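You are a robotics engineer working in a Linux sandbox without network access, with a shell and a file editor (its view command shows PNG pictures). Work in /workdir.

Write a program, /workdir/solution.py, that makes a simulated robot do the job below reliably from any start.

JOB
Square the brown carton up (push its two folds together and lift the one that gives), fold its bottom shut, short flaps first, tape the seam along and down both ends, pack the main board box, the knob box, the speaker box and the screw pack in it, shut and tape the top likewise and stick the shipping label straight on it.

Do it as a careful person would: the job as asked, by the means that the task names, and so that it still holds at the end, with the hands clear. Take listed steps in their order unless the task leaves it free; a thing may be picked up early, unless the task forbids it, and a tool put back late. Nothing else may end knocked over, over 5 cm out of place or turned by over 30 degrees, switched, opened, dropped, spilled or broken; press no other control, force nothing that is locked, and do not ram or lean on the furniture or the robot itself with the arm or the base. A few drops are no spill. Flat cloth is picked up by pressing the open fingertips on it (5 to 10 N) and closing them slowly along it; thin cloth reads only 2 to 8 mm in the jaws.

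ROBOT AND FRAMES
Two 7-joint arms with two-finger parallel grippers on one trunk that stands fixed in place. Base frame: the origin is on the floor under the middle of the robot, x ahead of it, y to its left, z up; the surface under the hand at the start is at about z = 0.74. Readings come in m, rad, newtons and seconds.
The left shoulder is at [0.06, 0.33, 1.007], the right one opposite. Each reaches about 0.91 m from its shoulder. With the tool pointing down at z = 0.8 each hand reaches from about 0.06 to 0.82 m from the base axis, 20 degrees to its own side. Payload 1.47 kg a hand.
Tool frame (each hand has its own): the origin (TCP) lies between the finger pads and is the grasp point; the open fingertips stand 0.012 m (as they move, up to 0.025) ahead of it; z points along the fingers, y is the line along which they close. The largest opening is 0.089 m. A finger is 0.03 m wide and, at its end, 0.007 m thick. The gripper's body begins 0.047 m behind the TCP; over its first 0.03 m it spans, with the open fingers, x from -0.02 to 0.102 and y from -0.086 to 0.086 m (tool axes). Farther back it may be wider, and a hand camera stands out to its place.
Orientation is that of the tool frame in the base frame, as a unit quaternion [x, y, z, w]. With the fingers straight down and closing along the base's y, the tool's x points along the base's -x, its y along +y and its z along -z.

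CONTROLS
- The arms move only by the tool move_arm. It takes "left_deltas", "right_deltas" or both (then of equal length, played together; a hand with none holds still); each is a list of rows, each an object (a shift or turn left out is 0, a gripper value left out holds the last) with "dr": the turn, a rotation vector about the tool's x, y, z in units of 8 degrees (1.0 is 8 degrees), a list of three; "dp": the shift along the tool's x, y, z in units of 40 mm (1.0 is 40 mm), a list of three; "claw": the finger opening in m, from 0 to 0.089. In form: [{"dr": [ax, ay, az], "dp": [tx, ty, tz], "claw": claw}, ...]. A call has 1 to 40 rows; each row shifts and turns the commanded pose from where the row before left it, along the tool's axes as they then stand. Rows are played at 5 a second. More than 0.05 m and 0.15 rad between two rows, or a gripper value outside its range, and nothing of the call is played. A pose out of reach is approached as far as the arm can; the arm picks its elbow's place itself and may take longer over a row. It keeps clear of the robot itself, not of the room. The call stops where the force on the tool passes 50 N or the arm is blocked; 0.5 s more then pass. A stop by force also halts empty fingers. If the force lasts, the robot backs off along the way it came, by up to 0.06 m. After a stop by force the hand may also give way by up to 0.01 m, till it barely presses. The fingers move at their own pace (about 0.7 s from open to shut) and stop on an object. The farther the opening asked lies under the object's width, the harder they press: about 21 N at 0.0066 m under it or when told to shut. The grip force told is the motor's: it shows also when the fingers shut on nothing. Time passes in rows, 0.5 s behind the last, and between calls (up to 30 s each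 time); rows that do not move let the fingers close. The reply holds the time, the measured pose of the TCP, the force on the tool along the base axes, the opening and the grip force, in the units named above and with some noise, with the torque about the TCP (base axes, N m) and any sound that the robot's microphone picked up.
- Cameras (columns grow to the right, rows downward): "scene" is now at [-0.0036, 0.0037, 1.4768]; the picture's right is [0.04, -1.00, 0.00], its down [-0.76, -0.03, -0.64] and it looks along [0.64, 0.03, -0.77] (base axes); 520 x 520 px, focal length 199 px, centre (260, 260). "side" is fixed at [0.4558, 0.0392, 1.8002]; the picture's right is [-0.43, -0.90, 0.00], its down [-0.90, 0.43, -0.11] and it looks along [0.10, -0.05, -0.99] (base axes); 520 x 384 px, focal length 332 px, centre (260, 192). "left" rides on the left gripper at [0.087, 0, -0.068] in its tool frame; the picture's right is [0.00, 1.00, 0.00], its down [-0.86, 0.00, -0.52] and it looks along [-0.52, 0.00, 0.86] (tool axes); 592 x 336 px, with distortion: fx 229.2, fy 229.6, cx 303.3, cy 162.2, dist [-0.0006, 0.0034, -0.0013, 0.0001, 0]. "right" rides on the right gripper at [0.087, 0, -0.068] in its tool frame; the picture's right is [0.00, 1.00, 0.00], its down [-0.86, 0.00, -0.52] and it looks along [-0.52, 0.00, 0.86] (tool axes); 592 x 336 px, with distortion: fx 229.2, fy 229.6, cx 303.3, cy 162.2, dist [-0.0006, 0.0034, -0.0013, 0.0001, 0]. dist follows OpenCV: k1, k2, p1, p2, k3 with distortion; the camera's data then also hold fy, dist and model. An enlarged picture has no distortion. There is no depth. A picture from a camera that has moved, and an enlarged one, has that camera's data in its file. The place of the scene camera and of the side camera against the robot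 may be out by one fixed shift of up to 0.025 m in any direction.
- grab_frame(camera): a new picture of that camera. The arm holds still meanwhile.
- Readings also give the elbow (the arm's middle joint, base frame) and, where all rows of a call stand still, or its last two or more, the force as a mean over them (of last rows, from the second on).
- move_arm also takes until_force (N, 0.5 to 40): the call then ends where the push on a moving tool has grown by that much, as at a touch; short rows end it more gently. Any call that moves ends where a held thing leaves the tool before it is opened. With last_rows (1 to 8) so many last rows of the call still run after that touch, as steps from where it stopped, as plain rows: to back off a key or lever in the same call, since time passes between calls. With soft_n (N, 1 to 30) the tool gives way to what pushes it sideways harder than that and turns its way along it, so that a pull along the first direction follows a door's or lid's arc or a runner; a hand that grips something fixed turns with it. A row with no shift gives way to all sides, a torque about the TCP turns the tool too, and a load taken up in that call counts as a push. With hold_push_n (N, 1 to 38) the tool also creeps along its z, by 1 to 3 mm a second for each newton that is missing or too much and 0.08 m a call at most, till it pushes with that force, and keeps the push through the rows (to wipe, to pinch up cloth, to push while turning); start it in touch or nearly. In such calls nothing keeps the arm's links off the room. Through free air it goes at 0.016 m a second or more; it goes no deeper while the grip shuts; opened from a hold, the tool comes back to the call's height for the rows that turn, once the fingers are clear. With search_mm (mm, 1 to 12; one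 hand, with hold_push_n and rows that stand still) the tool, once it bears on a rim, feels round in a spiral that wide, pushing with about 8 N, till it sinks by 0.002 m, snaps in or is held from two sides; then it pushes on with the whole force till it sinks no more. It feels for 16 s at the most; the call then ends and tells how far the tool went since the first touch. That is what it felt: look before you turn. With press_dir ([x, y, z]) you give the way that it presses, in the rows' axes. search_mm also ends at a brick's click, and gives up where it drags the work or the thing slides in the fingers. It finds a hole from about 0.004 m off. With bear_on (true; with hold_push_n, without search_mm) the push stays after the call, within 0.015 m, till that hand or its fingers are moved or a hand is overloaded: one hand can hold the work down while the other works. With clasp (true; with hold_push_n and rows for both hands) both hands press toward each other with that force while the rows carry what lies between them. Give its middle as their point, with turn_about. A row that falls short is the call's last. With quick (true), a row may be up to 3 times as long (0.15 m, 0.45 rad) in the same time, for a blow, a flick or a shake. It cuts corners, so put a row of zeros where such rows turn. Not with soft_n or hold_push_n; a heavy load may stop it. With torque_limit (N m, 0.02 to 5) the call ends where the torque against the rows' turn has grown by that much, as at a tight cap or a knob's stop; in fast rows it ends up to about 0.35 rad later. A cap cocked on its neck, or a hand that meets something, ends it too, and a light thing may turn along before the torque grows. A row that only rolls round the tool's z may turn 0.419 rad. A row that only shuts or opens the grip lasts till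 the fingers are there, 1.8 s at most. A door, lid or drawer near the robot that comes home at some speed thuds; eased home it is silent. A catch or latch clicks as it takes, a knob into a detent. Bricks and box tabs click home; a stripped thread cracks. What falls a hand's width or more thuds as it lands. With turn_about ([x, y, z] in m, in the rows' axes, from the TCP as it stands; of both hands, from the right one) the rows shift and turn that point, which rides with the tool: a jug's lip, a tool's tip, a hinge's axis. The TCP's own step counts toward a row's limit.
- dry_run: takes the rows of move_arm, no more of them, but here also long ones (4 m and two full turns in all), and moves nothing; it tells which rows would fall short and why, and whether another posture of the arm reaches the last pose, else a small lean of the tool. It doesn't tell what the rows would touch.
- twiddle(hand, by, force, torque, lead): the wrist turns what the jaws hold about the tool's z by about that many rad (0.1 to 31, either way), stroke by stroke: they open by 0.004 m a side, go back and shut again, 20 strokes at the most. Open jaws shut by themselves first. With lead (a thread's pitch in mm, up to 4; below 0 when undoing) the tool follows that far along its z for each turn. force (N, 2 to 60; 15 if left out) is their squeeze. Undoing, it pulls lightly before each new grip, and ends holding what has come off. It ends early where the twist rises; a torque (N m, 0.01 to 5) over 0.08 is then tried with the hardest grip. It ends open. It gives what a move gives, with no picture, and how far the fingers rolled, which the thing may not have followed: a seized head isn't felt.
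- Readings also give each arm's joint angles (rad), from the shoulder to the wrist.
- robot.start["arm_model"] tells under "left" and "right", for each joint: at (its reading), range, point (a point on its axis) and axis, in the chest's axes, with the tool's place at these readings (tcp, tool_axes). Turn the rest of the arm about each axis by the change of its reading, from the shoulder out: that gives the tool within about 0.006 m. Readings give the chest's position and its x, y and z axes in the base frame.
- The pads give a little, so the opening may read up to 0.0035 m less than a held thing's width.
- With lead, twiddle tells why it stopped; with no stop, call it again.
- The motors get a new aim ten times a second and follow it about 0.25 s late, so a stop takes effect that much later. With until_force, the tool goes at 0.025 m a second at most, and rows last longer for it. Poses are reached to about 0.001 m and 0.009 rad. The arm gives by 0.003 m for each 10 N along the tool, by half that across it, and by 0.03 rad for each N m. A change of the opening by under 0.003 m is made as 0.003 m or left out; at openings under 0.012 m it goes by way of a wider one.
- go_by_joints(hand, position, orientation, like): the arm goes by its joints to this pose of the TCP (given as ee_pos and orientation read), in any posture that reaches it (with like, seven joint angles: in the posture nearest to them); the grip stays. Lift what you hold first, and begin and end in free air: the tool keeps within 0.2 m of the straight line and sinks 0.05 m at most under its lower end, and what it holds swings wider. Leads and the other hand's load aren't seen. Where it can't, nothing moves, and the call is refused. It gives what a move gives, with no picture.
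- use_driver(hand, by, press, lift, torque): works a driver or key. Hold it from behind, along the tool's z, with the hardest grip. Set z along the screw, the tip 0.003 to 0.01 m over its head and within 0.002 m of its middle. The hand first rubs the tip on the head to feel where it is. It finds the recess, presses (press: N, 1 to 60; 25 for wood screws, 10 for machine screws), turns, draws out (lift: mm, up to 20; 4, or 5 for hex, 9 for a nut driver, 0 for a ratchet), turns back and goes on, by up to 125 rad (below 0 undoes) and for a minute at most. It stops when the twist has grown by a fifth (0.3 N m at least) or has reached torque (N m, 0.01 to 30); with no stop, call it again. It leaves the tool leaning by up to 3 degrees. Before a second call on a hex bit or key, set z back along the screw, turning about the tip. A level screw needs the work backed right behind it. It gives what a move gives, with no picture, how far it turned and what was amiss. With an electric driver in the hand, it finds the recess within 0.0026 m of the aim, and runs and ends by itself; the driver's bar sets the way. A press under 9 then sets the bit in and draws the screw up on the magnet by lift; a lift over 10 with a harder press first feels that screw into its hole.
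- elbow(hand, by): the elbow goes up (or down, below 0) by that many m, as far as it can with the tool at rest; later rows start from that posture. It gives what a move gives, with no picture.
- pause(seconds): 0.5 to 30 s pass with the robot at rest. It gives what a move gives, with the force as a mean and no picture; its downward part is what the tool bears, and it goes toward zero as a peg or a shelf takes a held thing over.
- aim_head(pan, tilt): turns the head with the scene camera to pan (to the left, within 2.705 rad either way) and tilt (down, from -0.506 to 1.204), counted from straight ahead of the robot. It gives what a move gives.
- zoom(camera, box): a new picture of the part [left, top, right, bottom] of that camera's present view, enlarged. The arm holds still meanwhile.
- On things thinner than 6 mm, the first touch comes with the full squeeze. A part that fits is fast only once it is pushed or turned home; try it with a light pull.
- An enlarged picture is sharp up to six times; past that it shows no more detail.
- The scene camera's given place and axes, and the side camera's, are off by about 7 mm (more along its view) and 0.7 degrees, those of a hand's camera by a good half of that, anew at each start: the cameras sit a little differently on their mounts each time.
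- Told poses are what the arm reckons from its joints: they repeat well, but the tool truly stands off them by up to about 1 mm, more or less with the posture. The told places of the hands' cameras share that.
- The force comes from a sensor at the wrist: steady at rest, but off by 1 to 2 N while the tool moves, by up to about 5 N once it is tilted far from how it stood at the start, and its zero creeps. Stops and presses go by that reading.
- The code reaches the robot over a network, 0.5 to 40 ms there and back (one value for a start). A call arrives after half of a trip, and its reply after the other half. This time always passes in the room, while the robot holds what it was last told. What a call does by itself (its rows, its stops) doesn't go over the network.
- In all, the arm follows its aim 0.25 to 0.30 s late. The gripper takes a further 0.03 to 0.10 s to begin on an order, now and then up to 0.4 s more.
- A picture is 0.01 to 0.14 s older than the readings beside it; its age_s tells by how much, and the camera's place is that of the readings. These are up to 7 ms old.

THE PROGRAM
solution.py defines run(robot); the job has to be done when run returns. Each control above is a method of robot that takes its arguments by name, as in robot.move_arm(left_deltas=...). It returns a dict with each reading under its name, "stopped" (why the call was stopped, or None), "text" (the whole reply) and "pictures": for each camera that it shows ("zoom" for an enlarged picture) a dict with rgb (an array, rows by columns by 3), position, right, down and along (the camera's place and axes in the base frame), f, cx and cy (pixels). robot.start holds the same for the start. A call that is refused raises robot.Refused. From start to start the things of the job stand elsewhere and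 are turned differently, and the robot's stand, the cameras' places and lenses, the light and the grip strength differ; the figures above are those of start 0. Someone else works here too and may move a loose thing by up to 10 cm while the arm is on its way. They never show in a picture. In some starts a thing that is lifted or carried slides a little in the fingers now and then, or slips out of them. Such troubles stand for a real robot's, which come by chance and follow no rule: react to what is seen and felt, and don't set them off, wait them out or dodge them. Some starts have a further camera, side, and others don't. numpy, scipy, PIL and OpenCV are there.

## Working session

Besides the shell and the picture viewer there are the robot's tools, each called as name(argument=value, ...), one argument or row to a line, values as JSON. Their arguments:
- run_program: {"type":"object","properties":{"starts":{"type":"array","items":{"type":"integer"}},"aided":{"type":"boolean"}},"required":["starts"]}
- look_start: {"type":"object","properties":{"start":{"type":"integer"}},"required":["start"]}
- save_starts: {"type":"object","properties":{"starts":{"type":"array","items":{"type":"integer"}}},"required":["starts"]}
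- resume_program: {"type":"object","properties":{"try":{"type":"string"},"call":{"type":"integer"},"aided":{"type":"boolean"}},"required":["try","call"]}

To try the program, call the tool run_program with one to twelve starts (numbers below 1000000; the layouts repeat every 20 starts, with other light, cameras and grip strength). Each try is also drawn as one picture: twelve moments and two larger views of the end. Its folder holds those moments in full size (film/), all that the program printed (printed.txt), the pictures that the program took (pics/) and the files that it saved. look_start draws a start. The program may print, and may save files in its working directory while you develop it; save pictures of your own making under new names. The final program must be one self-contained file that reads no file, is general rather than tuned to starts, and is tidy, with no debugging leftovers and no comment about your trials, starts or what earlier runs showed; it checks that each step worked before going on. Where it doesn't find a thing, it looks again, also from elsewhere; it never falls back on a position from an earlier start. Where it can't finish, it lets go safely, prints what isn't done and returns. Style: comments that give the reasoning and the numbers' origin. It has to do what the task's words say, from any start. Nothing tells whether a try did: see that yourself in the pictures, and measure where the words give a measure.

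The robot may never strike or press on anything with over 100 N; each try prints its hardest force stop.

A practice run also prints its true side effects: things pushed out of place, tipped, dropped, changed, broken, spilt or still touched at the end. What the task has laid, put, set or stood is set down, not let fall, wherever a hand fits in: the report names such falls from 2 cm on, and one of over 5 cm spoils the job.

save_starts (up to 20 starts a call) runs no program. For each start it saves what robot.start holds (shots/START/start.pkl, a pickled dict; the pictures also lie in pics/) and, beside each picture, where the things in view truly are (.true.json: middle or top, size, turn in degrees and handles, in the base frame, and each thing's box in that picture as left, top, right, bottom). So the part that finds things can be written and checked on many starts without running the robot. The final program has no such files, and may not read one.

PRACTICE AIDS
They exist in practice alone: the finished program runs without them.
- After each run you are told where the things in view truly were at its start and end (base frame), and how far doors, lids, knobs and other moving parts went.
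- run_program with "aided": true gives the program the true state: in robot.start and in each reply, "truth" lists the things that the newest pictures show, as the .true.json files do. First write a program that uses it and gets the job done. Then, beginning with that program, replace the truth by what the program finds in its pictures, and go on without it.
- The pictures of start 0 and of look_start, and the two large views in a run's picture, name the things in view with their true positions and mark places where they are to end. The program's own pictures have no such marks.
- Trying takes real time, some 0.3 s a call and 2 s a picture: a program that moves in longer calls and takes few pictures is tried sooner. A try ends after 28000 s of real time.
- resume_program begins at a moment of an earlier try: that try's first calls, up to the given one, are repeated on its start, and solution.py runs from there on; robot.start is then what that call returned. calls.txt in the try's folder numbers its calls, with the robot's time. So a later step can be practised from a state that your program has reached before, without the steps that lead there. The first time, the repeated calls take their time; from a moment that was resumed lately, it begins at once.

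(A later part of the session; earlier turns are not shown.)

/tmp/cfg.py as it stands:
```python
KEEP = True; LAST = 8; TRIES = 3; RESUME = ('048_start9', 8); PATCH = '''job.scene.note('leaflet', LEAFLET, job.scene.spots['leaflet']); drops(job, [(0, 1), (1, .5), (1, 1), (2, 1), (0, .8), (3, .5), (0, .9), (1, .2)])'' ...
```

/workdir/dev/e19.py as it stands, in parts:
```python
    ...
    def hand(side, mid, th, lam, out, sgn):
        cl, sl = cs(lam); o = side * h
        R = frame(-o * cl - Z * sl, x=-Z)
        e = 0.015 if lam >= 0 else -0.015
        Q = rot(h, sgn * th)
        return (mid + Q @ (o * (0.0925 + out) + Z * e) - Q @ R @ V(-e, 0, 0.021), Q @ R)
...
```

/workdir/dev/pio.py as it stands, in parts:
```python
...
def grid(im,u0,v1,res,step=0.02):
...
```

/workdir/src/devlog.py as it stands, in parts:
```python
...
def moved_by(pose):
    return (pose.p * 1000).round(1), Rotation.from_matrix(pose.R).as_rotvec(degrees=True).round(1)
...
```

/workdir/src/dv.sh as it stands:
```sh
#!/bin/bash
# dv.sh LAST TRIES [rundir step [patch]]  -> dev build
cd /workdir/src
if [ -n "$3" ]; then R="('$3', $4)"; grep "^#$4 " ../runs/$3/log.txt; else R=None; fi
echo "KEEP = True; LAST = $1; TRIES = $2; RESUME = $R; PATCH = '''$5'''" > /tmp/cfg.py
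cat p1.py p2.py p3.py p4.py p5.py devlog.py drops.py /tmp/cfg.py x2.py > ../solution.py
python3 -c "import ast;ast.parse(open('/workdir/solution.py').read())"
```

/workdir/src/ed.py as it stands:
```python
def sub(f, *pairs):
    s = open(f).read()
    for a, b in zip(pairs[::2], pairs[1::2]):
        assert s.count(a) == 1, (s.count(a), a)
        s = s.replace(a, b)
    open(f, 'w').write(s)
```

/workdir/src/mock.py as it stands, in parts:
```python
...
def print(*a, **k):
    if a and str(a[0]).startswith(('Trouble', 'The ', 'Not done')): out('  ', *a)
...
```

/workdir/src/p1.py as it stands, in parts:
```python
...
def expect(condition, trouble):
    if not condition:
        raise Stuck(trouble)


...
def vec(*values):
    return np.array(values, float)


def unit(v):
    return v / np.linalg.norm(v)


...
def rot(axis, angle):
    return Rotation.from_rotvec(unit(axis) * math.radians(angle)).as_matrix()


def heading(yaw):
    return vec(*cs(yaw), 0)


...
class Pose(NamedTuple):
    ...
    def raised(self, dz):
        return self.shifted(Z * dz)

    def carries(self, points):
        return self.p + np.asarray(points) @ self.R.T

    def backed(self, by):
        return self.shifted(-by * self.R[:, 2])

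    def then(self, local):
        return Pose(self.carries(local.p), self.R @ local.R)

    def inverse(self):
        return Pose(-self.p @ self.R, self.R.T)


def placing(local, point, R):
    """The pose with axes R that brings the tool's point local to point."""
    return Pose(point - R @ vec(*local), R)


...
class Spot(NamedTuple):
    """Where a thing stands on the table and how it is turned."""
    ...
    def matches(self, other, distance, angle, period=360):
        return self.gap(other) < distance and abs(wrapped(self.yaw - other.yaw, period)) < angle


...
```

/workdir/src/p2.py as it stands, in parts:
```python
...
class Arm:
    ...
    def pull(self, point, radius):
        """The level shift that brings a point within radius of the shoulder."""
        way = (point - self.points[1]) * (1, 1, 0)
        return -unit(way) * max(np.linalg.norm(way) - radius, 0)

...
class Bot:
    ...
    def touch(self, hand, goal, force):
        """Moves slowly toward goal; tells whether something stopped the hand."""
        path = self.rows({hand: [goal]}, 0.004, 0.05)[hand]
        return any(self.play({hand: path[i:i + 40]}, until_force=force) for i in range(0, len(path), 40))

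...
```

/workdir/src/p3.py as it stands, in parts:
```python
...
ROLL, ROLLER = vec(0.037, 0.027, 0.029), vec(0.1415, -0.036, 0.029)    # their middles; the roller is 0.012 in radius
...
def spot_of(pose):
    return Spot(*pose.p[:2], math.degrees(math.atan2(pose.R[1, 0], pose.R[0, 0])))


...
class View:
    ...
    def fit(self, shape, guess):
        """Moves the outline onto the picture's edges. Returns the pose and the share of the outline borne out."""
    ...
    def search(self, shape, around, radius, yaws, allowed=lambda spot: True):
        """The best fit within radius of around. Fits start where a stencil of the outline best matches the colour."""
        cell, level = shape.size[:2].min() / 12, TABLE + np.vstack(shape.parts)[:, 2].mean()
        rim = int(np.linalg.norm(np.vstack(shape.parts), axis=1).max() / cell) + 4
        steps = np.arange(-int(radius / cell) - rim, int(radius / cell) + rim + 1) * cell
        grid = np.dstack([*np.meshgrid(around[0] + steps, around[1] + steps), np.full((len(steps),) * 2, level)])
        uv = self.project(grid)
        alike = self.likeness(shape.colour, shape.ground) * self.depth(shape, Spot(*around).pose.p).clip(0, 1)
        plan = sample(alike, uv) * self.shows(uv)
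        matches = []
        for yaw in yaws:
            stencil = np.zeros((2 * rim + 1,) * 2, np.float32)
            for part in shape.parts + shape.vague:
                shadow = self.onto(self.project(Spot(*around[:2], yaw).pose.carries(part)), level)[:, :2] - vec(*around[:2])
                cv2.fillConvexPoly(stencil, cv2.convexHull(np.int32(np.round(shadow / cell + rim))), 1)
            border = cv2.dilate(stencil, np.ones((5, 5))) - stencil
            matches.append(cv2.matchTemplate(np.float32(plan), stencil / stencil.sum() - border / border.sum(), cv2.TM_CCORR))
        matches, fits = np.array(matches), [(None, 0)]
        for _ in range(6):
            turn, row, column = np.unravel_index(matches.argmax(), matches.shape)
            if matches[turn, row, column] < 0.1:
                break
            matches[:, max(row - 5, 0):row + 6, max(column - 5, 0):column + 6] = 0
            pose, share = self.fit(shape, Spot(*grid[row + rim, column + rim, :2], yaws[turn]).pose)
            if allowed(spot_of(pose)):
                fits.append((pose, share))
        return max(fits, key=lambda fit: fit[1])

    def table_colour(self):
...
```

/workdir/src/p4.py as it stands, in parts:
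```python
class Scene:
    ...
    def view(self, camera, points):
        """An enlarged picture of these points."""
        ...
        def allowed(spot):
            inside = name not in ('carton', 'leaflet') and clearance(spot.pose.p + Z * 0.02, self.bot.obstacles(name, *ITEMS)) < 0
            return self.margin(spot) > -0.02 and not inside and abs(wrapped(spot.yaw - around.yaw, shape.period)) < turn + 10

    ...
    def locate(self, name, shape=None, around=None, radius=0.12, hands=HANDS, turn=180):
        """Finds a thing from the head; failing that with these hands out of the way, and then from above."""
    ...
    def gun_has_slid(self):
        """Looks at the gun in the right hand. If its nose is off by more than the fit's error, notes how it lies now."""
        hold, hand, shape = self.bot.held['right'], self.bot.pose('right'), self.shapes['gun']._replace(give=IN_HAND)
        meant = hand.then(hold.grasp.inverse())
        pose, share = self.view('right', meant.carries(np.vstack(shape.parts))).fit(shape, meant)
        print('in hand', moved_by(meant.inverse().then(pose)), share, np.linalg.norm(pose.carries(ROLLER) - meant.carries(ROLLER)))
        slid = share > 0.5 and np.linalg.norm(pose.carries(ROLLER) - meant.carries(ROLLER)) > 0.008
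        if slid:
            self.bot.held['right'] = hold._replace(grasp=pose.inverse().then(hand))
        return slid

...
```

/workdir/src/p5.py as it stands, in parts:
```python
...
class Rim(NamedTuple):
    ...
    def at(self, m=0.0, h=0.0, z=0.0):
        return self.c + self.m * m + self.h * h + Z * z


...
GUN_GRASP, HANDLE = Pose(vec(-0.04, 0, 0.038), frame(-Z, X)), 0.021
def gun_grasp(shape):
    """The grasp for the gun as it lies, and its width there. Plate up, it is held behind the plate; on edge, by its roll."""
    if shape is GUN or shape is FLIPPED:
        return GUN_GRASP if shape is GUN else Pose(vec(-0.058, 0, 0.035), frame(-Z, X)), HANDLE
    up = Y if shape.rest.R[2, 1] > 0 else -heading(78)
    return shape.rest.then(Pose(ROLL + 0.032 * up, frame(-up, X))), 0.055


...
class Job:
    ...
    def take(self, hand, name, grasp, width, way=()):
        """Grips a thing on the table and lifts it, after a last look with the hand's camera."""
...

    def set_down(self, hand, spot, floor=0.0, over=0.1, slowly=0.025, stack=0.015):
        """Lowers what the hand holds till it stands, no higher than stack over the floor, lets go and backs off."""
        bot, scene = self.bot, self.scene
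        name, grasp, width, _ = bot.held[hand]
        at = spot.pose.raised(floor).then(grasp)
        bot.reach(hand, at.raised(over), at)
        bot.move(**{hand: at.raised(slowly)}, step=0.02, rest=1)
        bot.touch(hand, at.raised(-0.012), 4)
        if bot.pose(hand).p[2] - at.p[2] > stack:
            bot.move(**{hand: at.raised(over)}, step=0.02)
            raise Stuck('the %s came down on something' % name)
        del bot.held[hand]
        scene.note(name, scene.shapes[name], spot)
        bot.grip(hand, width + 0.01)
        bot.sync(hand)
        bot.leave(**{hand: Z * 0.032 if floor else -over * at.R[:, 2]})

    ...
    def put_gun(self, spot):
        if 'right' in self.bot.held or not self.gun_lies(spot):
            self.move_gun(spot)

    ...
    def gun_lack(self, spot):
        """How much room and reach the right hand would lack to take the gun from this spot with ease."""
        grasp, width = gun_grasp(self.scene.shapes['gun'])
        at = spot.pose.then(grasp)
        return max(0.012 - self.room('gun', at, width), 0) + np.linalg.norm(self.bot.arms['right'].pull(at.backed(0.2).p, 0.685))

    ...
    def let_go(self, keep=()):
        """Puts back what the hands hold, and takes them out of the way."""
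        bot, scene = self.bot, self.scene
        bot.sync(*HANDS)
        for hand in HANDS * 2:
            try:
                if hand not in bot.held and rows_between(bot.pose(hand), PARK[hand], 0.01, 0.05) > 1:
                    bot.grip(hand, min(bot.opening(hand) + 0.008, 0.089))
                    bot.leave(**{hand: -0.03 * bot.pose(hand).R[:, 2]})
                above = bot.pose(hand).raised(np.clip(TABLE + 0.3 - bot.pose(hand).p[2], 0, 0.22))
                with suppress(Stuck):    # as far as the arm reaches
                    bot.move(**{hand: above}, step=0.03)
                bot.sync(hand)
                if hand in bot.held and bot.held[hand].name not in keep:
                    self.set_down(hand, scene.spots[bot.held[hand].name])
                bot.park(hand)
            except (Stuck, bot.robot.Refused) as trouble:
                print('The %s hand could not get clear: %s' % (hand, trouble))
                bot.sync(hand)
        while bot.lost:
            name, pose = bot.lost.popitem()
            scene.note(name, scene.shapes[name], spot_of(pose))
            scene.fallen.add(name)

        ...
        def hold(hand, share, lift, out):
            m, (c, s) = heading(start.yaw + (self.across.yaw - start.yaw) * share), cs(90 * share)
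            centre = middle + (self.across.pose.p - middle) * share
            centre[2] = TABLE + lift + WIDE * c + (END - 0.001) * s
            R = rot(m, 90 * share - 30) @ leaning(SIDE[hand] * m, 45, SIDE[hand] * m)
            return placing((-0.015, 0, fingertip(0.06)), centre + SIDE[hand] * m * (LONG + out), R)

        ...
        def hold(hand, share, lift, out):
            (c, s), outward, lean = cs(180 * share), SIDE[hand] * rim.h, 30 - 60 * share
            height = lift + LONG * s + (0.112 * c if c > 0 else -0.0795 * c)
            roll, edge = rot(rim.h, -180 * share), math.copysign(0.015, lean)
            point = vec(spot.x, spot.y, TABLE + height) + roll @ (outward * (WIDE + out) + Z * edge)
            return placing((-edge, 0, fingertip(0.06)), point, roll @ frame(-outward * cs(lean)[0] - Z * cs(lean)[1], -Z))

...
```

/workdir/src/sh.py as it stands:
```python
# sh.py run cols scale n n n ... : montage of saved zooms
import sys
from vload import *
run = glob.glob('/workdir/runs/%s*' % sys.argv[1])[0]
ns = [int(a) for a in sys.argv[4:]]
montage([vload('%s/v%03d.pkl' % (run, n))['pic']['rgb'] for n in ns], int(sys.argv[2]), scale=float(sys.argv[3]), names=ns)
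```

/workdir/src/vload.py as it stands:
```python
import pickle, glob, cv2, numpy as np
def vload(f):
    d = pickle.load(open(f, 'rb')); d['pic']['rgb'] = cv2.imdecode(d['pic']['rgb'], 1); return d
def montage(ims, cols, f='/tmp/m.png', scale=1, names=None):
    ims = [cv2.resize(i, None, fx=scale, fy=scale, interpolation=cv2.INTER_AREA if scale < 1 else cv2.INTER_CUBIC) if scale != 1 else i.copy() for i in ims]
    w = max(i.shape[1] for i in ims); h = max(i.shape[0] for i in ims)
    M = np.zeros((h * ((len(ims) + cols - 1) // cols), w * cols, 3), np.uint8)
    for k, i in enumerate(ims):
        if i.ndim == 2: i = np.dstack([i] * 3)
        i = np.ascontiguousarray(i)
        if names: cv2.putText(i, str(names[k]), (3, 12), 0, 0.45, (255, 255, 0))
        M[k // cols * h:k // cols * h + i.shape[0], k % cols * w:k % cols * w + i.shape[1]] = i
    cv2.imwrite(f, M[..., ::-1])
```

resume_program(
  try="048_start9",
  call=137,
  aided=true,
)

```text
start 9: the program ran to its end; ended at 492 s after 132 calls; force stops 0; side effects: none; picture: runs/054_start9/film.png
truly, at the start (base frame, m): brown carton middle [0.461, -0.155, 0.742], turned -74.0 degrees; main board box middle [0.414, 0.068, 0.753], turned -162.0 degrees; brown carton inside top [0.42, -0.167, 0.833], turned -74.0 degrees; knob box middle [0.395, 0.207, 0.754], turned 44.0 degrees; speaker box middle [0.507, 0.119, 0.755], turned 10.0 degrees; screw pack middle [0.62, 0.224, 0.756], turned 134.0 degrees; shipping label middle [0.644, 0.073, 0.815], turned -115.0 degrees; brown carton left bottom flap middle [0.367, -0.156, 0.749], turned to 0.0 degrees (shut 90.0, open 0.0); brown carton front bottom flap middle [0.371, -0.181, 0.742], turned to 0.0 degrees (shut 90.0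, open 0.0); brown carton left wall middle [0.454, -0.131, 0.749], turned to 2.0 degrees (shut 90.0, open 0.0); brown carton back bottom flap middle [0.42, -0.354, 0.752], turned to 0.0 degrees (shut 90.0, open 0.0); brown carton back wall middle [0.511, -0.328, 0.752], turned to 178.0 degrees (shut 90.0, open 0.0); brown carton left top flap middle [0.54, -0.106, 0.749], turned to 0.0 degrees (shut 90.0, open 0.0); label feeder middle [0.668, 0.062, 0.777], turned -115.0 degrees; brown carton front top flap middle [0.551, -0.129, 0.742], turned to 0.0 degrees (shut 90.0, open 0.0); brown carton back top flap middle [0.601, -0.302, 0.752], turned to 0.0 degrees (shut 90.0, open 0.0)
truly, at the end (base frame, m): brown carton middle [0.499, -0.295, 0.879], turned 0.0 degrees; main board box middle [0.414, 0.068, 0.753], turned -162.0 degrees; brown carton inside top [0.5, -0.203, 0.921], turned 0.0 degrees; knob box middle [0.395, 0.207, 0.754], turned 44.0 degrees; speaker box middle [0.507, 0.119, 0.755], turned 10.0 degrees; screw pack middle [0.62, 0.224, 0.756], turned 134.0 degrees; shipping label middle [0.644, 0.073, 0.815], turned -115.0 degrees; brown carton front bottom flap middle [0.499, -0.259, 0.955], turned to 52.3 degrees (shut 90.0, open 0.0); brown carton left bottom flap middle [0.432, -0.204, 0.924], turned to 88.9 degrees (shut 90.0, open 0.0); brown carton left wall middle [0.386, -0.202, 0.879], turned to 87.9 degrees (shut 90.0, open 0.0); brown carton front top flap middle [0.499, -0.294, 0.785], turned to 0.7 degrees (shut 90.0, open 0.0); brown carton back bottom flap middle [0.506, -0.148, 0.955], turned to 53.2 degrees (shut 90.0, open 0.0); brown carton right bottom flap middle [0.574, -0.202, 0.924], turned to 89.0 degrees (shut 90.0,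 open 0.0); brown carton left top flap middle [0.386, -0.202, 0.789], turned to -0.0 degrees (shut 90.0, open 0.0); blue tape gun middle [0.599, -0.537, 0.767], turned 18.0 degrees
truly, parts that move: brown carton left bottom flap turns from 90 (shut) to 0 (open) degrees: 0 at the start, 0 to 88.9 on the way, 88.9 at the end; brown carton front bottom flap turns from 90 (shut) to 0 (open) degrees: 0 at the start, 0 to 52.3 on the way, 52.3 at the end; brown carton left wall turns from 90 (shut) to 0 (open) degrees: 2 at the start, 2 to 87.9 on the way, 87.9 at the end; brown carton back bottom flap turns from 90 (shut) to 0 (open) degrees: 0 at the start, 0 to 53.2 on the way, 53.2 at the end; brown carton back wall turns from 90 (shut) to 0 (open) degrees: 178 at the start, 92.1 to 178 on the way, 92.1 at the end; brown carton left top flap turns from 90 (shut) to 0 (open) degrees: 0 at the start, 0 to 0 on the way, -0 at the end; brown carton front top flap turns from 90 (shut) to 0 (open) degrees: 0 at the start, 0 to 0.7 on the way, 0.7 at the end; brown carton back top flap turns from 90 (shut) to 0 (open) degrees: 0 at the start, 0 to 1.4 on the way, 1.4 at the end
```

```bash
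cd /workdir/src; grep -v -E "look [0-9]+ carton|joints" ../runs/054_start9/log.txt | cut -c1-170 | head -48
```

```text
#50 drop 0 1 call 137
  look 139 gun scene [ 0.586 -0.524 18.304] 0.97  
  look 145 gun right [ 0.588 -0.522 18.119] 0.76 err -1.9 -1.4 -0.9 
    held 149 gun [ -6.9  14.4 -13. ] tilt 27 0 yaw -1
    held 150 gun [ -5.6  16.6 -11.9] tilt 100 90 yaw 29
#70 fell call 163 ([0.42, -0.456, 0.769], -8.0, 0)
  look 164 gun scene [ 0.414 -0.473 -8.57 ] 0.67 err -4.0 0.2 -0.6 
  look 168 gun right [ 0.417 -0.472 -8.744] 0.48 err -0.6 0.5 -0.7 
  look 174 gun right [ 0.416 -0.474 -8.947] 0.91 err -1.9 -0.7 -0.9 
    held 178 gun [ 0.9 16.9 29.8] tilt 0 1 yaw 0
    held 179 gun [ 1.1 17.1 29.7] tilt 0 0 yaw 0
    held 180 gun [ 1.1 17.1 29.7] tilt 0 0 yaw 0
in hand (array([ 0.8, -1.1,  0.3]), array([ 0.6, -0.5, -1.1])) 0.8571428571428571 0.004171503528967653
    held 181 gun [ 1.  16.8 29.9] tilt 0 0 yaw -0
    held 182 gun [ 0.5 16.  29.6] tilt 0 0 yaw 0
    held 183 gun [ 0.4 16.4 29.6] tilt 0 0 yaw 0
  look 187 gun scene [ 0.585 -0.525 17.261] 0.97 err -2.9 -2.2 -0.7 
RECOVERED ([0.583, -0.507, 0.769], 18.0, 0)
#51 drop 1 0.5 call 187
  look 189 gun scene [ 0.585 -0.525 17.246] 0.97 err -3.1 -2.2 -0.8 
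  look 194 gun right [ 0.587 -0.524 17.09 ] 0.78 err -0.8 -0.9 -0.9 
    held 198 gun [ 1.  16.3 29.6] tilt 0 0 yaw -0
    held 199 gun [ 1.2 17.7 28.8] tilt 90 90 yaw -0
#71 fell call 209 ([0.448, -0.506, 0.767], 130.0, 176)
  look 210 gun scene [  0.431  -0.519 129.566] 0.54 err -30.2 -23.8 -0.4 
  look 214 gun right [  0.434  -0.519 129.761] 0.42 err -27.5 -23.9 -0.2 
  look 220 gun right [  0.435  -0.521 129.81 ] 0.92 err -25.7 -26.0 -0.2 
    held 224 gun [  3.7 -17.5  27.4] tilt 176 0 yaw 0
    held 225 gun [  3.4 -17.4  27.7] tilt 176 0 yaw 0
    held 226 gun [  3.4 -17.4  27.7] tilt 176 0 yaw 0
in hand (array([4.6, 0.8, 0.4]), array([-0.1, -0.8, -0.3])) 0.8095238095238095 0.004684025803879806
    held 227 gun [  5.1 -17.7  27.8] tilt 176 1 yaw -0
    held 228 gun [  4.4 -17.6  27.3] tilt 176 0 yaw -0
    held 229 gun [  4.7 -18.1  26.3] tilt 176 0 yaw -0
  look 236 gun right NONE 0.00  
TROUBLE call 236 the gun is not where it was attempt/<lambda>/put_gun/move_gun/turn_gun_over/take/expect ([0.599, -0.537, 0.767], 18.0, 176)
  look 244 gun scene [ 0.589 -0.522 18.49 ] 0.88 err -15.3 31.6 0.5 
  look 249 gun right NONE 0.00  
TROUBLE call 249 the gun is not where it was attempt/<lambda>/put_gun/move_gun/take/expect ([0.599, -0.537, 0.767], 18.0, 176)
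  look 257 gun scene [ 0.589 -0.522 18.504] 0.88 err -15.3 31.5 0.5 
  look 262 gun right NONE 0.00  
TROUBLE call 262 the gun is not where it was attempt/<lambda>/put_gun/move_gun/take/expect ([0.599, -0.537, 0.767], 18.0, 176)
END call 269 t=492 cpu=41 ([0.499, -0.295, 0.879], 0.0, 90) bbf=53.2 fbf=52.3 ftf=0.7 lbf=88.9 ltf=-0.0 lw=87.9 rbf=89.0
```

```bash
cd /workdir/src; python3 sh.py 054_start9 2 1 220 236
```

```text
(no output)
```

View /tmp/m.png

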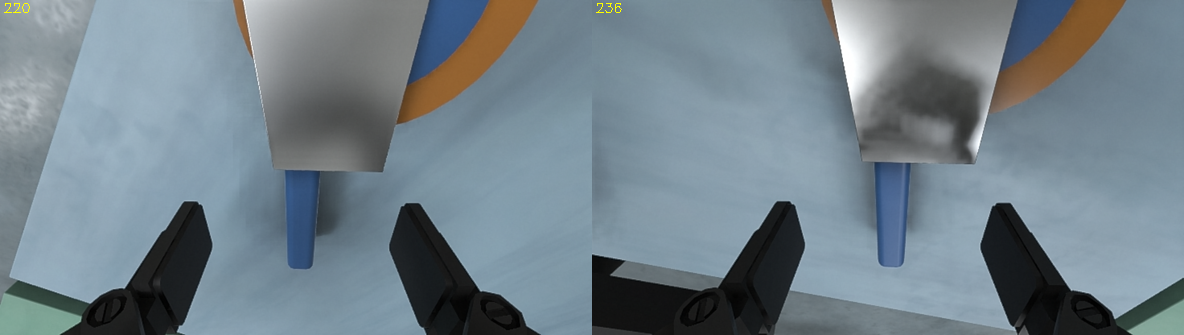

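```bash
cd /workdir/src; python3 - <<'E'
from ed import sub
sub('p3.py', '''        matches, fits = np.array(matches), [(None, 0)]
        for _ in range(6):
            turn, row, column = np.unravel_index(matches.argmax(), matches.shape)
            if matches[turn, row, column] < 0.1:
                break
            matches[:, max(row - 5, 0):row + 6, max(column - 5, 0):column + 6] = 0
            pose, share = self.fit(shape, Spot(*grid[row + rim, column + rim, :2], yaws[turn]).pose)
            if allowed(spot_of(pose)):
                fits.append((pose, share))
        return max(fits, key=lambda fit: fit[1])
''', '''        matches, guesses = np.array(matches), [around]
        while len(guesses) < 7 and matches.max() > 0.06:
            turn, row, column = np.unravel_index(matches.argmax(), matches.shape)
            matches[:, max(row - 5, 0):row + 6, max(column - 5, 0):column + 6] = 0
            guesses.append(Spot(*grid[row + rim, column + rim, :2], yaws[turn]))
        fits = [self.fit(shape, guess.pose) for guess in guesses[::-1]]
        return max([fit for fit in fits if allowed(spot_of(fit[0]))], key=lambda fit: fit[1], default=(None, 0))
''')
sub('p4.py', '''        pose, share = self.view('right', meant.carries(np.vstack(shape.parts))).fit(shape, meant)
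''', '''        view = self.view('right', meant.carries(np.vstack(shape.parts)))
        pose, share = view.fit(shape, meant)
        if share < 0.65:    # in the jaws it can only turn about their axis and slide across it
            guesses = [hand.then(Pose(Z * sunk, rot(Y, turn))).then(hold.grasp.inverse())
                       for turn in range(-45, 46, 9) for sunk in (0, 0.012, 0.024)]
            pose, share = max((view.fit(shape, guess) for guess in guesses), key=lambda fit: fit[1])
''', '''        slid = share > 0.5 and np.linalg.norm(pose.carries(ROLLER) - meant.carries(ROLLER)) > 0.008
        if slid:
''', '''        expect(share > 0.5, 'the gun does not lie in the fingers as it should')
        slid = np.linalg.norm(pose.carries(ROLLER) - meant.carries(ROLLER)) > 0.008
        if slid:
''')
sub('p5.py', "slowly=0.025, stack=0.015):", "slowly=0.025, stack=0.03):", "bot.touch(hand, at.raised(-0.012), 4)", "bot.touch(hand, at.raised(-0.012), 8)    # enough to right a thing that has turned in the jaws",
"self.set_down(hand, scene.spots[bot.held[hand].name])", "scene.fallen.add(bot.held[hand].name)\n                    self.set_down(hand, scene.spots[bot.held[hand].name], slowly=0.09, stack=0.09)")
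E
cat >> drops.py <<'E'
def slid(job, turn, sunk):
    bot, scene = job.bot, job.scene
    scene.locate('gun')
    g = placing((0, 0, 0.024), vec(-0.04, 0, 0.014 + sunk), rot(Y, turn) @ GUN_GRASP.R)
    job.take('right', 'gun', g, HANDLE)
    bot.held['right'] = bot.held['right']._replace(grasp=GUN_GRASP)
    print('slid?', scene.gun_has_slid(), moved_by(g.inverse().then(bot.held['right'].grasp)))
    job.put_gun(job.gun_home)
E
./dv.sh 8 3 048_start9 8 "job.scene.note('leaflet', LEAFLET, job.scene.spots['leaflet']); attempt(job, lambda: slid(job, -27, 0.012)); drops(job, [(1, .5), (0, 1), (1, 1), (2, 1), (0, .8), (3, .5), (0, .9), (1, .2)])"
```

```text
#8 tape the bottom: call 137 t=266 cpu=30
```

resume_program(
  try="048_start9",
  call=137,
  aided=true,
)

```text
start 9: the program ran to its end; ended at 467 s after 119 calls; force stops 0; side effects: none; picture: runs/055_start9/film.png
truly, at the start (base frame, m): brown carton middle [0.461, -0.155, 0.742], turned -74.0 degrees; main board box middle [0.414, 0.068, 0.753], turned -162.0 degrees; brown carton inside top [0.42, -0.167, 0.833], turned -74.0 degrees; knob box middle [0.395, 0.207, 0.754], turned 44.0 degrees; speaker box middle [0.507, 0.119, 0.755], turned 10.0 degrees; screw pack middle [0.62, 0.224, 0.756], turned 134.0 degrees; shipping label middle [0.644, 0.073, 0.815], turned -115.0 degrees; brown carton left bottom flap middle [0.367, -0.156, 0.749], turned to 0.0 degrees (shut 90.0, open 0.0); brown carton front bottom flap middle [0.371, -0.181, 0.742], turned to 0.0 degrees (shut 90.0, open 0.0); brown carton left wall middle [0.454, -0.131, 0.749], turned to 2.0 degrees (shut 90.0, open 0.0); brown carton back bottom flap middle [0.42, -0.354, 0.752], turned to 0.0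 degrees (shut 90.0, open 0.0); brown carton back wall middle [0.511, -0.328, 0.752], turned to 178.0 degrees (shut 90.0, open 0.0); brown carton left top flap middle [0.54, -0.106, 0.749], turned to 0.0 degrees (shut 90.0, open 0.0); label feeder middle [0.668, 0.062, 0.777], turned -115.0 degrees; brown carton front top flap middle [0.551, -0.129, 0.742], turned to 0.0 degrees (shut 90.0, open 0.0); brown carton back top flap middle [0.601, -0.302, 0.752], turned to 0.0 degrees (shut 90.0, open 0.0)
truly, at the end (base frame, m): brown carton middle [0.499, -0.295, 0.879], turned 0.0 degrees; main board box middle [0.414, 0.068, 0.753], turned -162.0 degrees; brown carton inside top [0.5, -0.203, 0.921], turned 0.0 degrees; knob box middle [0.395, 0.207, 0.754], turned 44.0 degrees; speaker box middle [0.507, 0.119, 0.755], turned 10.0 degrees; screw pack middle [0.62, 0.224, 0.756], turned 134.0 degrees; shipping label middle [0.644, 0.073, 0.815], turned -115.0 degrees; brown carton front bottom flap middle [0.499, -0.259, 0.955], turned to 52.3 degrees (shut 90.0, open 0.0); brown carton left bottom flap middle [0.432, -0.204, 0.924], turned to 88.9 degrees (shut 90.0, open 0.0); brown carton left wall middle [0.386, -0.202, 0.879], turned to 87.9 degrees (shut 90.0, open 0.0); brown carton front top flap middle [0.499, -0.294, 0.785], turned to 0.7 degrees (shut 90.0, open 0.0); brown carton back bottom flap middle [0.506, -0.148, 0.955], turned to 53.2 degrees (shut 90.0, open 0.0); brown carton right bottom flap middle [0.574, -0.202, 0.924], turned to 89.0 degrees (shut 90.0, open 0.0); blue tape gun middle [0.621, -0.549, 0.789], turned -147.0 degrees; brown carton left top flap middle [0.386, -0.202, 0.789], turned to -0.0 degrees (shut 90.0, open 0.0); brown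 carton right wall middle [0.62, -0.204, 0.879], turned to 87.9 degrees (shut 90.0, open 0.0)
truly, parts that move: brown carton left bottom flap turns from 90 (shut) to 0 (open) degrees: 0 at the start, 0 to 88.9 on the way, 88.9 at the end; brown carton front bottom flap turns from 90 (shut) to 0 (open) degrees: 0 at the start, 0 to 52.3 on the way, 52.3 at the end; brown carton left wall turns from 90 (shut) to 0 (open) degrees: 2 at the start, 2 to 87.9 on the way, 87.9 at the end; brown carton back bottom flap turns from 90 (shut) to 0 (open) degrees: 0 at the start, 0 to 53.2 on the way, 53.2 at the end; brown carton back wall turns from 90 (shut) to 0 (open) degrees: 178 at the start, 92.1 to 178 on the way, 92.1 at the end; brown carton left top flap turns from 90 (shut) to 0 (open) degrees: 0 at the start, 0 to 0 on the way, -0 at the end; brown carton front top flap turns from 90 (shut) to 0 (open) degrees: 0 at the start, 0 to 0.7 on the way, 0.7 at the end; brown carton back top flap turns from 90 (shut) to 0 (open) degrees: 0 at the start, 0 to 1.4 on the way, 1.4 at the end
```

```bash
cd /workdir/src; grep -v -E "look [0-9]+ carton|joints|held" ../runs/055_start9/log.txt | cut -c1-170 | head -48
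```

```text
  look 138 gun scene [ 0.586 -0.524 18.285] 0.97  
  look 143 gun right [ 0.588 -0.522 18.249] 0.97 err -1.7 -1.3 -0.8 
in hand (array([-15.7,  -1.1, -26.9]), array([-0.3, 26.1, -0.6])) 1.0 0.0936647741298827
slid? True (array([ 0.5, -0.4,  0. ]), array([ 0.4, -0.9, -0.6]))
in hand (array([-0. , -0.2,  0.1]), array([-0.2,  0.2, -0. ])) 1.0 0.00038972313299076583
  look 158 gun scene [ 0.586 -0.524 18.483] 0.97  
#50 drop 1 0.5 call 158
  look 160 gun scene [ 0.585 -0.524 18.476] 0.97  
  look 165 gun right [ 0.588 -0.523 18.274] 0.78 err -0.6 -0.8 -0.7 
#70 fell call 183 ([0.637, -0.442, 0.769], 170.0, 0)
  look 184 gun scene [  0.639  -0.428 169.933] 0.46 err -1.1 -2.3 -0.1 
  look 188 gun right [  0.64   -0.425 169.593] 0.53 err -0.1 0.7 -0.4 
  look 194 gun right [  0.641  -0.426 169.486] 0.91 err 1.3 -0.5 -0.5 
in hand (array([2.2, 0.8, 1.3]), array([ 0.3, -1.6, -1.1])) 0.8044692737430168 0.005400844983789905
  look 212 gun scene [ 0.588 -0.526 17.774] 0.97 err -3.3 -2.4 -0.2 
RECOVERED ([0.586, -0.507, 0.769], 18.0, 0)
#51 drop 0 1 call 212
  look 214 gun scene [ 0.588 -0.525 17.746] 0.97 err -3.5 -2.2 -0.3 
  look 219 gun right [ 0.59  -0.524 17.593] 0.77 err -1.4 -1.1 -0.4 
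#71 fell call 234 ([0.621, -0.549, 0.789], -147.0, 90)
  look 235 gun scene [   0.587   -0.568 -149.52 ] 0.77 err -24.6 -33.7 -2.5 
  look 241 gun right [   0.591   -0.57  -147.301] 0.50 err -21.1 -35.2 -0.3 
  look 241 gun right [   0.591   -0.57  -147.301] 0.50 err -21.1 -35.2 -0.3 
TROUBLE call 242 the right hand does not reach that far attempt/<lambda>/put_gun/move_gun/lay_gun_flat/reach/transit/expect ([0.621, -0.549, 0.789], -147.0, 90)
  look 247 gun scene [   0.587   -0.568 -149.534] 0.80 err -24.5 -33.6 -2.5 
TROUBLE call 247 the right hand does not reach that far attempt/<lambda>/put_gun/move_gun/lay_gun_flat/reach/transit/expect ([0.621, -0.549, 0.789], -147.0, 90)
  look 252 gun scene [   0.587   -0.568 -149.519] 0.80 err -24.5 -33.6 -2.5 
TROUBLE call 252 the right hand does not reach that far attempt/<lambda>/put_gun/move_gun/lay_gun_flat/reach/transit/expect ([0.621, -0.549, 0.789], -147.0, 90)
END call 256 t=467 cpu=54 ([0.499, -0.295, 0.879], 0.0, 90) bbf=53.2 fbf=52.3 ftf=0.7 lbf=88.9 ltf=-0.0 lw=87.9 rbf=89.0 rw=87.9
```

```bash
cd /workdir/src; python3 - <<'E'
from ed import sub
sub('p5.py', '''    up = Y if shape.rest.R[2, 1] > 0 else -heading(78)
''', '''    nose, roll, _ = shape.rest.R[2]    # the hand comes from above, as far as the handle and the nose allow
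    up = unit(vec(0.6 * min(nose, 0), np.sign(roll), 0))
''', "pull(at.backed(0.2).p, 0.685))", "pull(at.backed(0.4).p, 0.685))")
E
./dv.sh 8 3 048_start9 8 "job.scene.note('leaflet', LEAFLET, job.scene.spots['leaflet']); drops(job, [(0, 1), (1, .5), (1, 1), (2, 1), (0, .8), (3, .5), (0, .9), (1, .2)])"
```

```text
#8 tape the bottom: call 137 t=266 cpu=30
```

resume_program(
  try="048_start9",
  call=137,
  aided=true,
)

```text
start 9: the program ran to its end; ended at 925 s after 295 calls; force stops 0; side effects: none; picture: runs/056_start9/film.png
truly, at the start (base frame, m): brown carton middle [0.461, -0.155, 0.742], turned -74.0 degrees; main board box middle [0.414, 0.068, 0.753], turned -162.0 degrees; brown carton inside top [0.42, -0.167, 0.833], turned -74.0 degrees; knob box middle [0.395, 0.207, 0.754], turned 44.0 degrees; speaker box middle [0.507, 0.119, 0.755], turned 10.0 degrees; screw pack middle [0.62, 0.224, 0.756], turned 134.0 degrees; shipping label middle [0.644, 0.073, 0.815], turned -115.0 degrees; brown carton left bottom flap middle [0.367, -0.156, 0.749], turned to 0.0 degrees (shut 90.0, open 0.0); brown carton front bottom flap middle [0.371, -0.181, 0.742], turned to 0.0 degrees (shut 90.0, open 0.0); brown carton left wall middle [0.454, -0.131, 0.749], turned to 2.0 degrees (shut 90.0, open 0.0); brown carton back bottom flap middle [0.42, -0.354, 0.752], turned to 0.0 degrees (shut 90.0, open 0.0); brown carton back wall middle [0.511, -0.328, 0.752], turned to 178.0 degrees (shut 90.0, open 0.0); brown carton left top flap middle [0.54, -0.106, 0.749], turned to 0.0 degrees (shut 90.0, open 0.0); label feeder middle [0.668, 0.062, 0.777], turned -115.0 degrees; brown carton front top flap middle [0.551, -0.129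, 0.742], turned to 0.0 degrees (shut 90.0, open 0.0); brown carton back top flap middle [0.601, -0.302, 0.752], turned to 0.0 degrees (shut 90.0, open 0.0)
truly, at the end (base frame, m): brown carton middle [0.428, -0.274, 0.879], turned -4.0 degrees; main board box middle [0.414, 0.068, 0.753], turned -162.0 degrees; knob box middle [0.395, 0.207, 0.754], turned 44.0 degrees; speaker box middle [0.507, 0.119, 0.755], turned 10.0 degrees; screw pack middle [0.62, 0.224, 0.756], turned 134.0 degrees; shipping label middle [0.644, 0.073, 0.815], turned -115.0 degrees; brown carton front bottom flap middle [0.431, -0.239, 0.956], turned to 50.0 degrees (shut 90.0, open 0.0); brown carton left bottom flap middle [0.367, -0.179, 0.924], turned to 88.9 degrees (shut 90.0, open 0.0); brown carton right bottom flap middle [0.509, -0.186, 0.924], turned to 89.0 degrees (shut 90.0, open 0.0); brown carton left wall middle [0.321, -0.174, 0.879], turned to 87.9 degrees (shut 90.0, open 0.0); brown carton front top flap middle [0.428, -0.273, 0.785], turned to 0.7 degrees (shut 90.0, open 0.0); brown carton back bottom flap middle [0.445, -0.127, 0.955], turned to 52.9 degrees (shut 90.0, open 0.0); blue tape gun middle [0.597, -0.534, 0.767], turned 19.0 degrees; brown carton left top flap middle [0.321, -0.174, 0.789], turned to -0.0 degrees (shut 90.0, open 0.0)
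truly, parts that move: brown carton left bottom flap turns from 90 (shut) to 0 (open) degrees: 0 at the start, 0 to 88.9 on the way, 88.9 at the end; brown carton front bottom flap turns from 90 (shut) to 0 (open) degrees: 0 at the start, 0 to 52.3 on the way, 50 at the end; brown carton left wall turns from 90 (shut) to 0 (open) degrees: 2 at the start, 2 to 87.9 on the way, 87.9 at the end; brown carton back bottom flap turns from 90 (shut) to 0 (open) degrees: 0 at the start, 0 to 53.2 on the way, 52.9 at the end; brown carton back wall turns from 90 (shut) to 0 (open) degrees: 178 at the start, 92.1 to 178 on the way, 92.1 at the end; brown carton left top flap turns from 90 (shut) to 0 (open) degrees: 0 at the start, 0 to 0 on the way, -0 at the end; brown carton front top flap turns from 90 (shut) to 0 (open) degrees: 0 at the start, 0 to 0.7 on the way, 0.7 at the end; brown carton back top flap turns from 90 (shut) to 0 (open) degrees: 0 at the start, 0 to 1.4 on the way, 1.2 at the end
```

```bash
cd /workdir/src; grep -v -E "look [0-9]+ carton|joints|held|look .* gun (scene|right) \[" ../runs/056_start9/log.txt | cut -c1-170 | head -60
```

```text
#50 drop 0 1 call 137
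#70 fell call 163 ([0.603, -0.466, 0.789], -144.0, 90)
  look 164 gun scene NONE 0.54  
  look 165 gun scene NONE 0.50  
   !! call 183 move_arm ['right hand out of reach, approached as far as the arm can: row 1 (row 1: the arm is stretched; short by 0.008 m and 0.0 rad)']
TROUBLE call 183 a move ended early: right hand out of reach, approached as far as the arm can: row 1 (row 1: the arm is stretched; short by 0.008 m and 0.0 rad) attempt/
   !! call 186 move_arm ['right hand out of reach, approached as far as the arm can: row 1 (row 1: the arm is stretched; short by 0.028 m and 0.0 rad)']
The right hand could not get clear: a move ended early: right hand out of reach, approached as far as the arm can: row 1 (row 1: the arm is stretched; short by 0.028 m an
   !! call 189 move_arm ['right hand out of reach, approached as far as the arm can: row 1 (row 1: the arm is stretched; short by 0.014 m and 0.0 rad)']
The right hand could not get clear: a move ended early: right hand out of reach, approached as far as the arm can: row 1 (row 1: the arm is stretched; short by 0.014 m an
  look 190 gun scene NONE 0.48  
RECOVERED ([0.584, -0.531, 0.769], 24.0, 0)
#51 drop 1 0.5 call 197
#71 fell call 219 ([0.506, -0.487, 0.789], -175.0, 90)
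   !! call 237 move_arm ['right hand out of reach, approached as far as the arm can: row 1 (row 1: the arm is stretched; short by 0.005 m and 0.0 rad)']
TROUBLE call 237 a move ended early: right hand out of reach, approached as far as the arm can: row 1 (row 1: the arm is stretched; short by 0.005 m and 0.0 rad) attempt/
   !! call 240 move_arm ['right hand out of reach, approached as far as the arm can: row 1 (row 1: the arm is stretched; short by 0.014 m and 0.0 rad)']
The right hand could not get clear: a move ended early: right hand out of reach, approached as far as the arm can: row 1 (row 1: the arm is stretched; short by 0.014 m an
   !! call 243 move_arm ['right hand out of reach, approached as far as the arm can: row 1 (row 1: the arm is stretched; short by 0.014 m and 0.0 rad)']
The right hand could not get clear: a move ended early: right hand out of reach, approached as far as the arm can: row 1 (row 1: the arm is stretched; short by 0.014 m an
  look 244 gun scene NONE 0.46  
in hand (array([ 1.4, -1.3,  0.6]), array([ 0.1,  0.1, -1. ])) 0.8406593406593407 0.003861461935816554
RECOVERED ([0.585, -0.506, 0.769], 19.0, 0)
#52 drop 1 1 call 269
#72 fell call 291 ([0.574, -0.477, 0.767], -166.0, 176)
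in hand (array([6.5, 4. , 3.6]), array([-0.1, -2.7,  0.6])) 0.6707317073170732 0.01284003728459641
TROUBLE call 330 the right hand finds no clear way attempt/<lambda>/put_gun/move_gun/turn_gun_over/reach ([0.421, -0.498, 1.092], 0.0, 176)
in hand (array([ 2.6, -0.6, -0.3]), array([-0.1, -0.2, -0.4])) 0.9125 0.0027798207624048356
TROUBLE call 376 the right hand finds no clear way attempt/<lambda>/put_gun/move_gun/turn_gun_over/reach ([0.422, -0.498, 1.092], 0.0, 177)
in hand (array([ 2.2, -0.8, -0.9]), array([-0.1,  0.2, -0.5])) 0.9 0.003132885193103038
TROUBLE call 422 the right hand finds no clear way attempt/<lambda>/put_gun/move_gun/turn_gun_over/reach ([0.421, -0.499, 1.091], 0.0, 176)
END call 432 t=926 cpu=243 ([0.428, -0.274, 0.879], -4.0, 90) bbf=52.9 fbf=50.0 ftf=0.7 lbf=88.9 ltf=-0.0 lw=87.9 rbf=89.0
```

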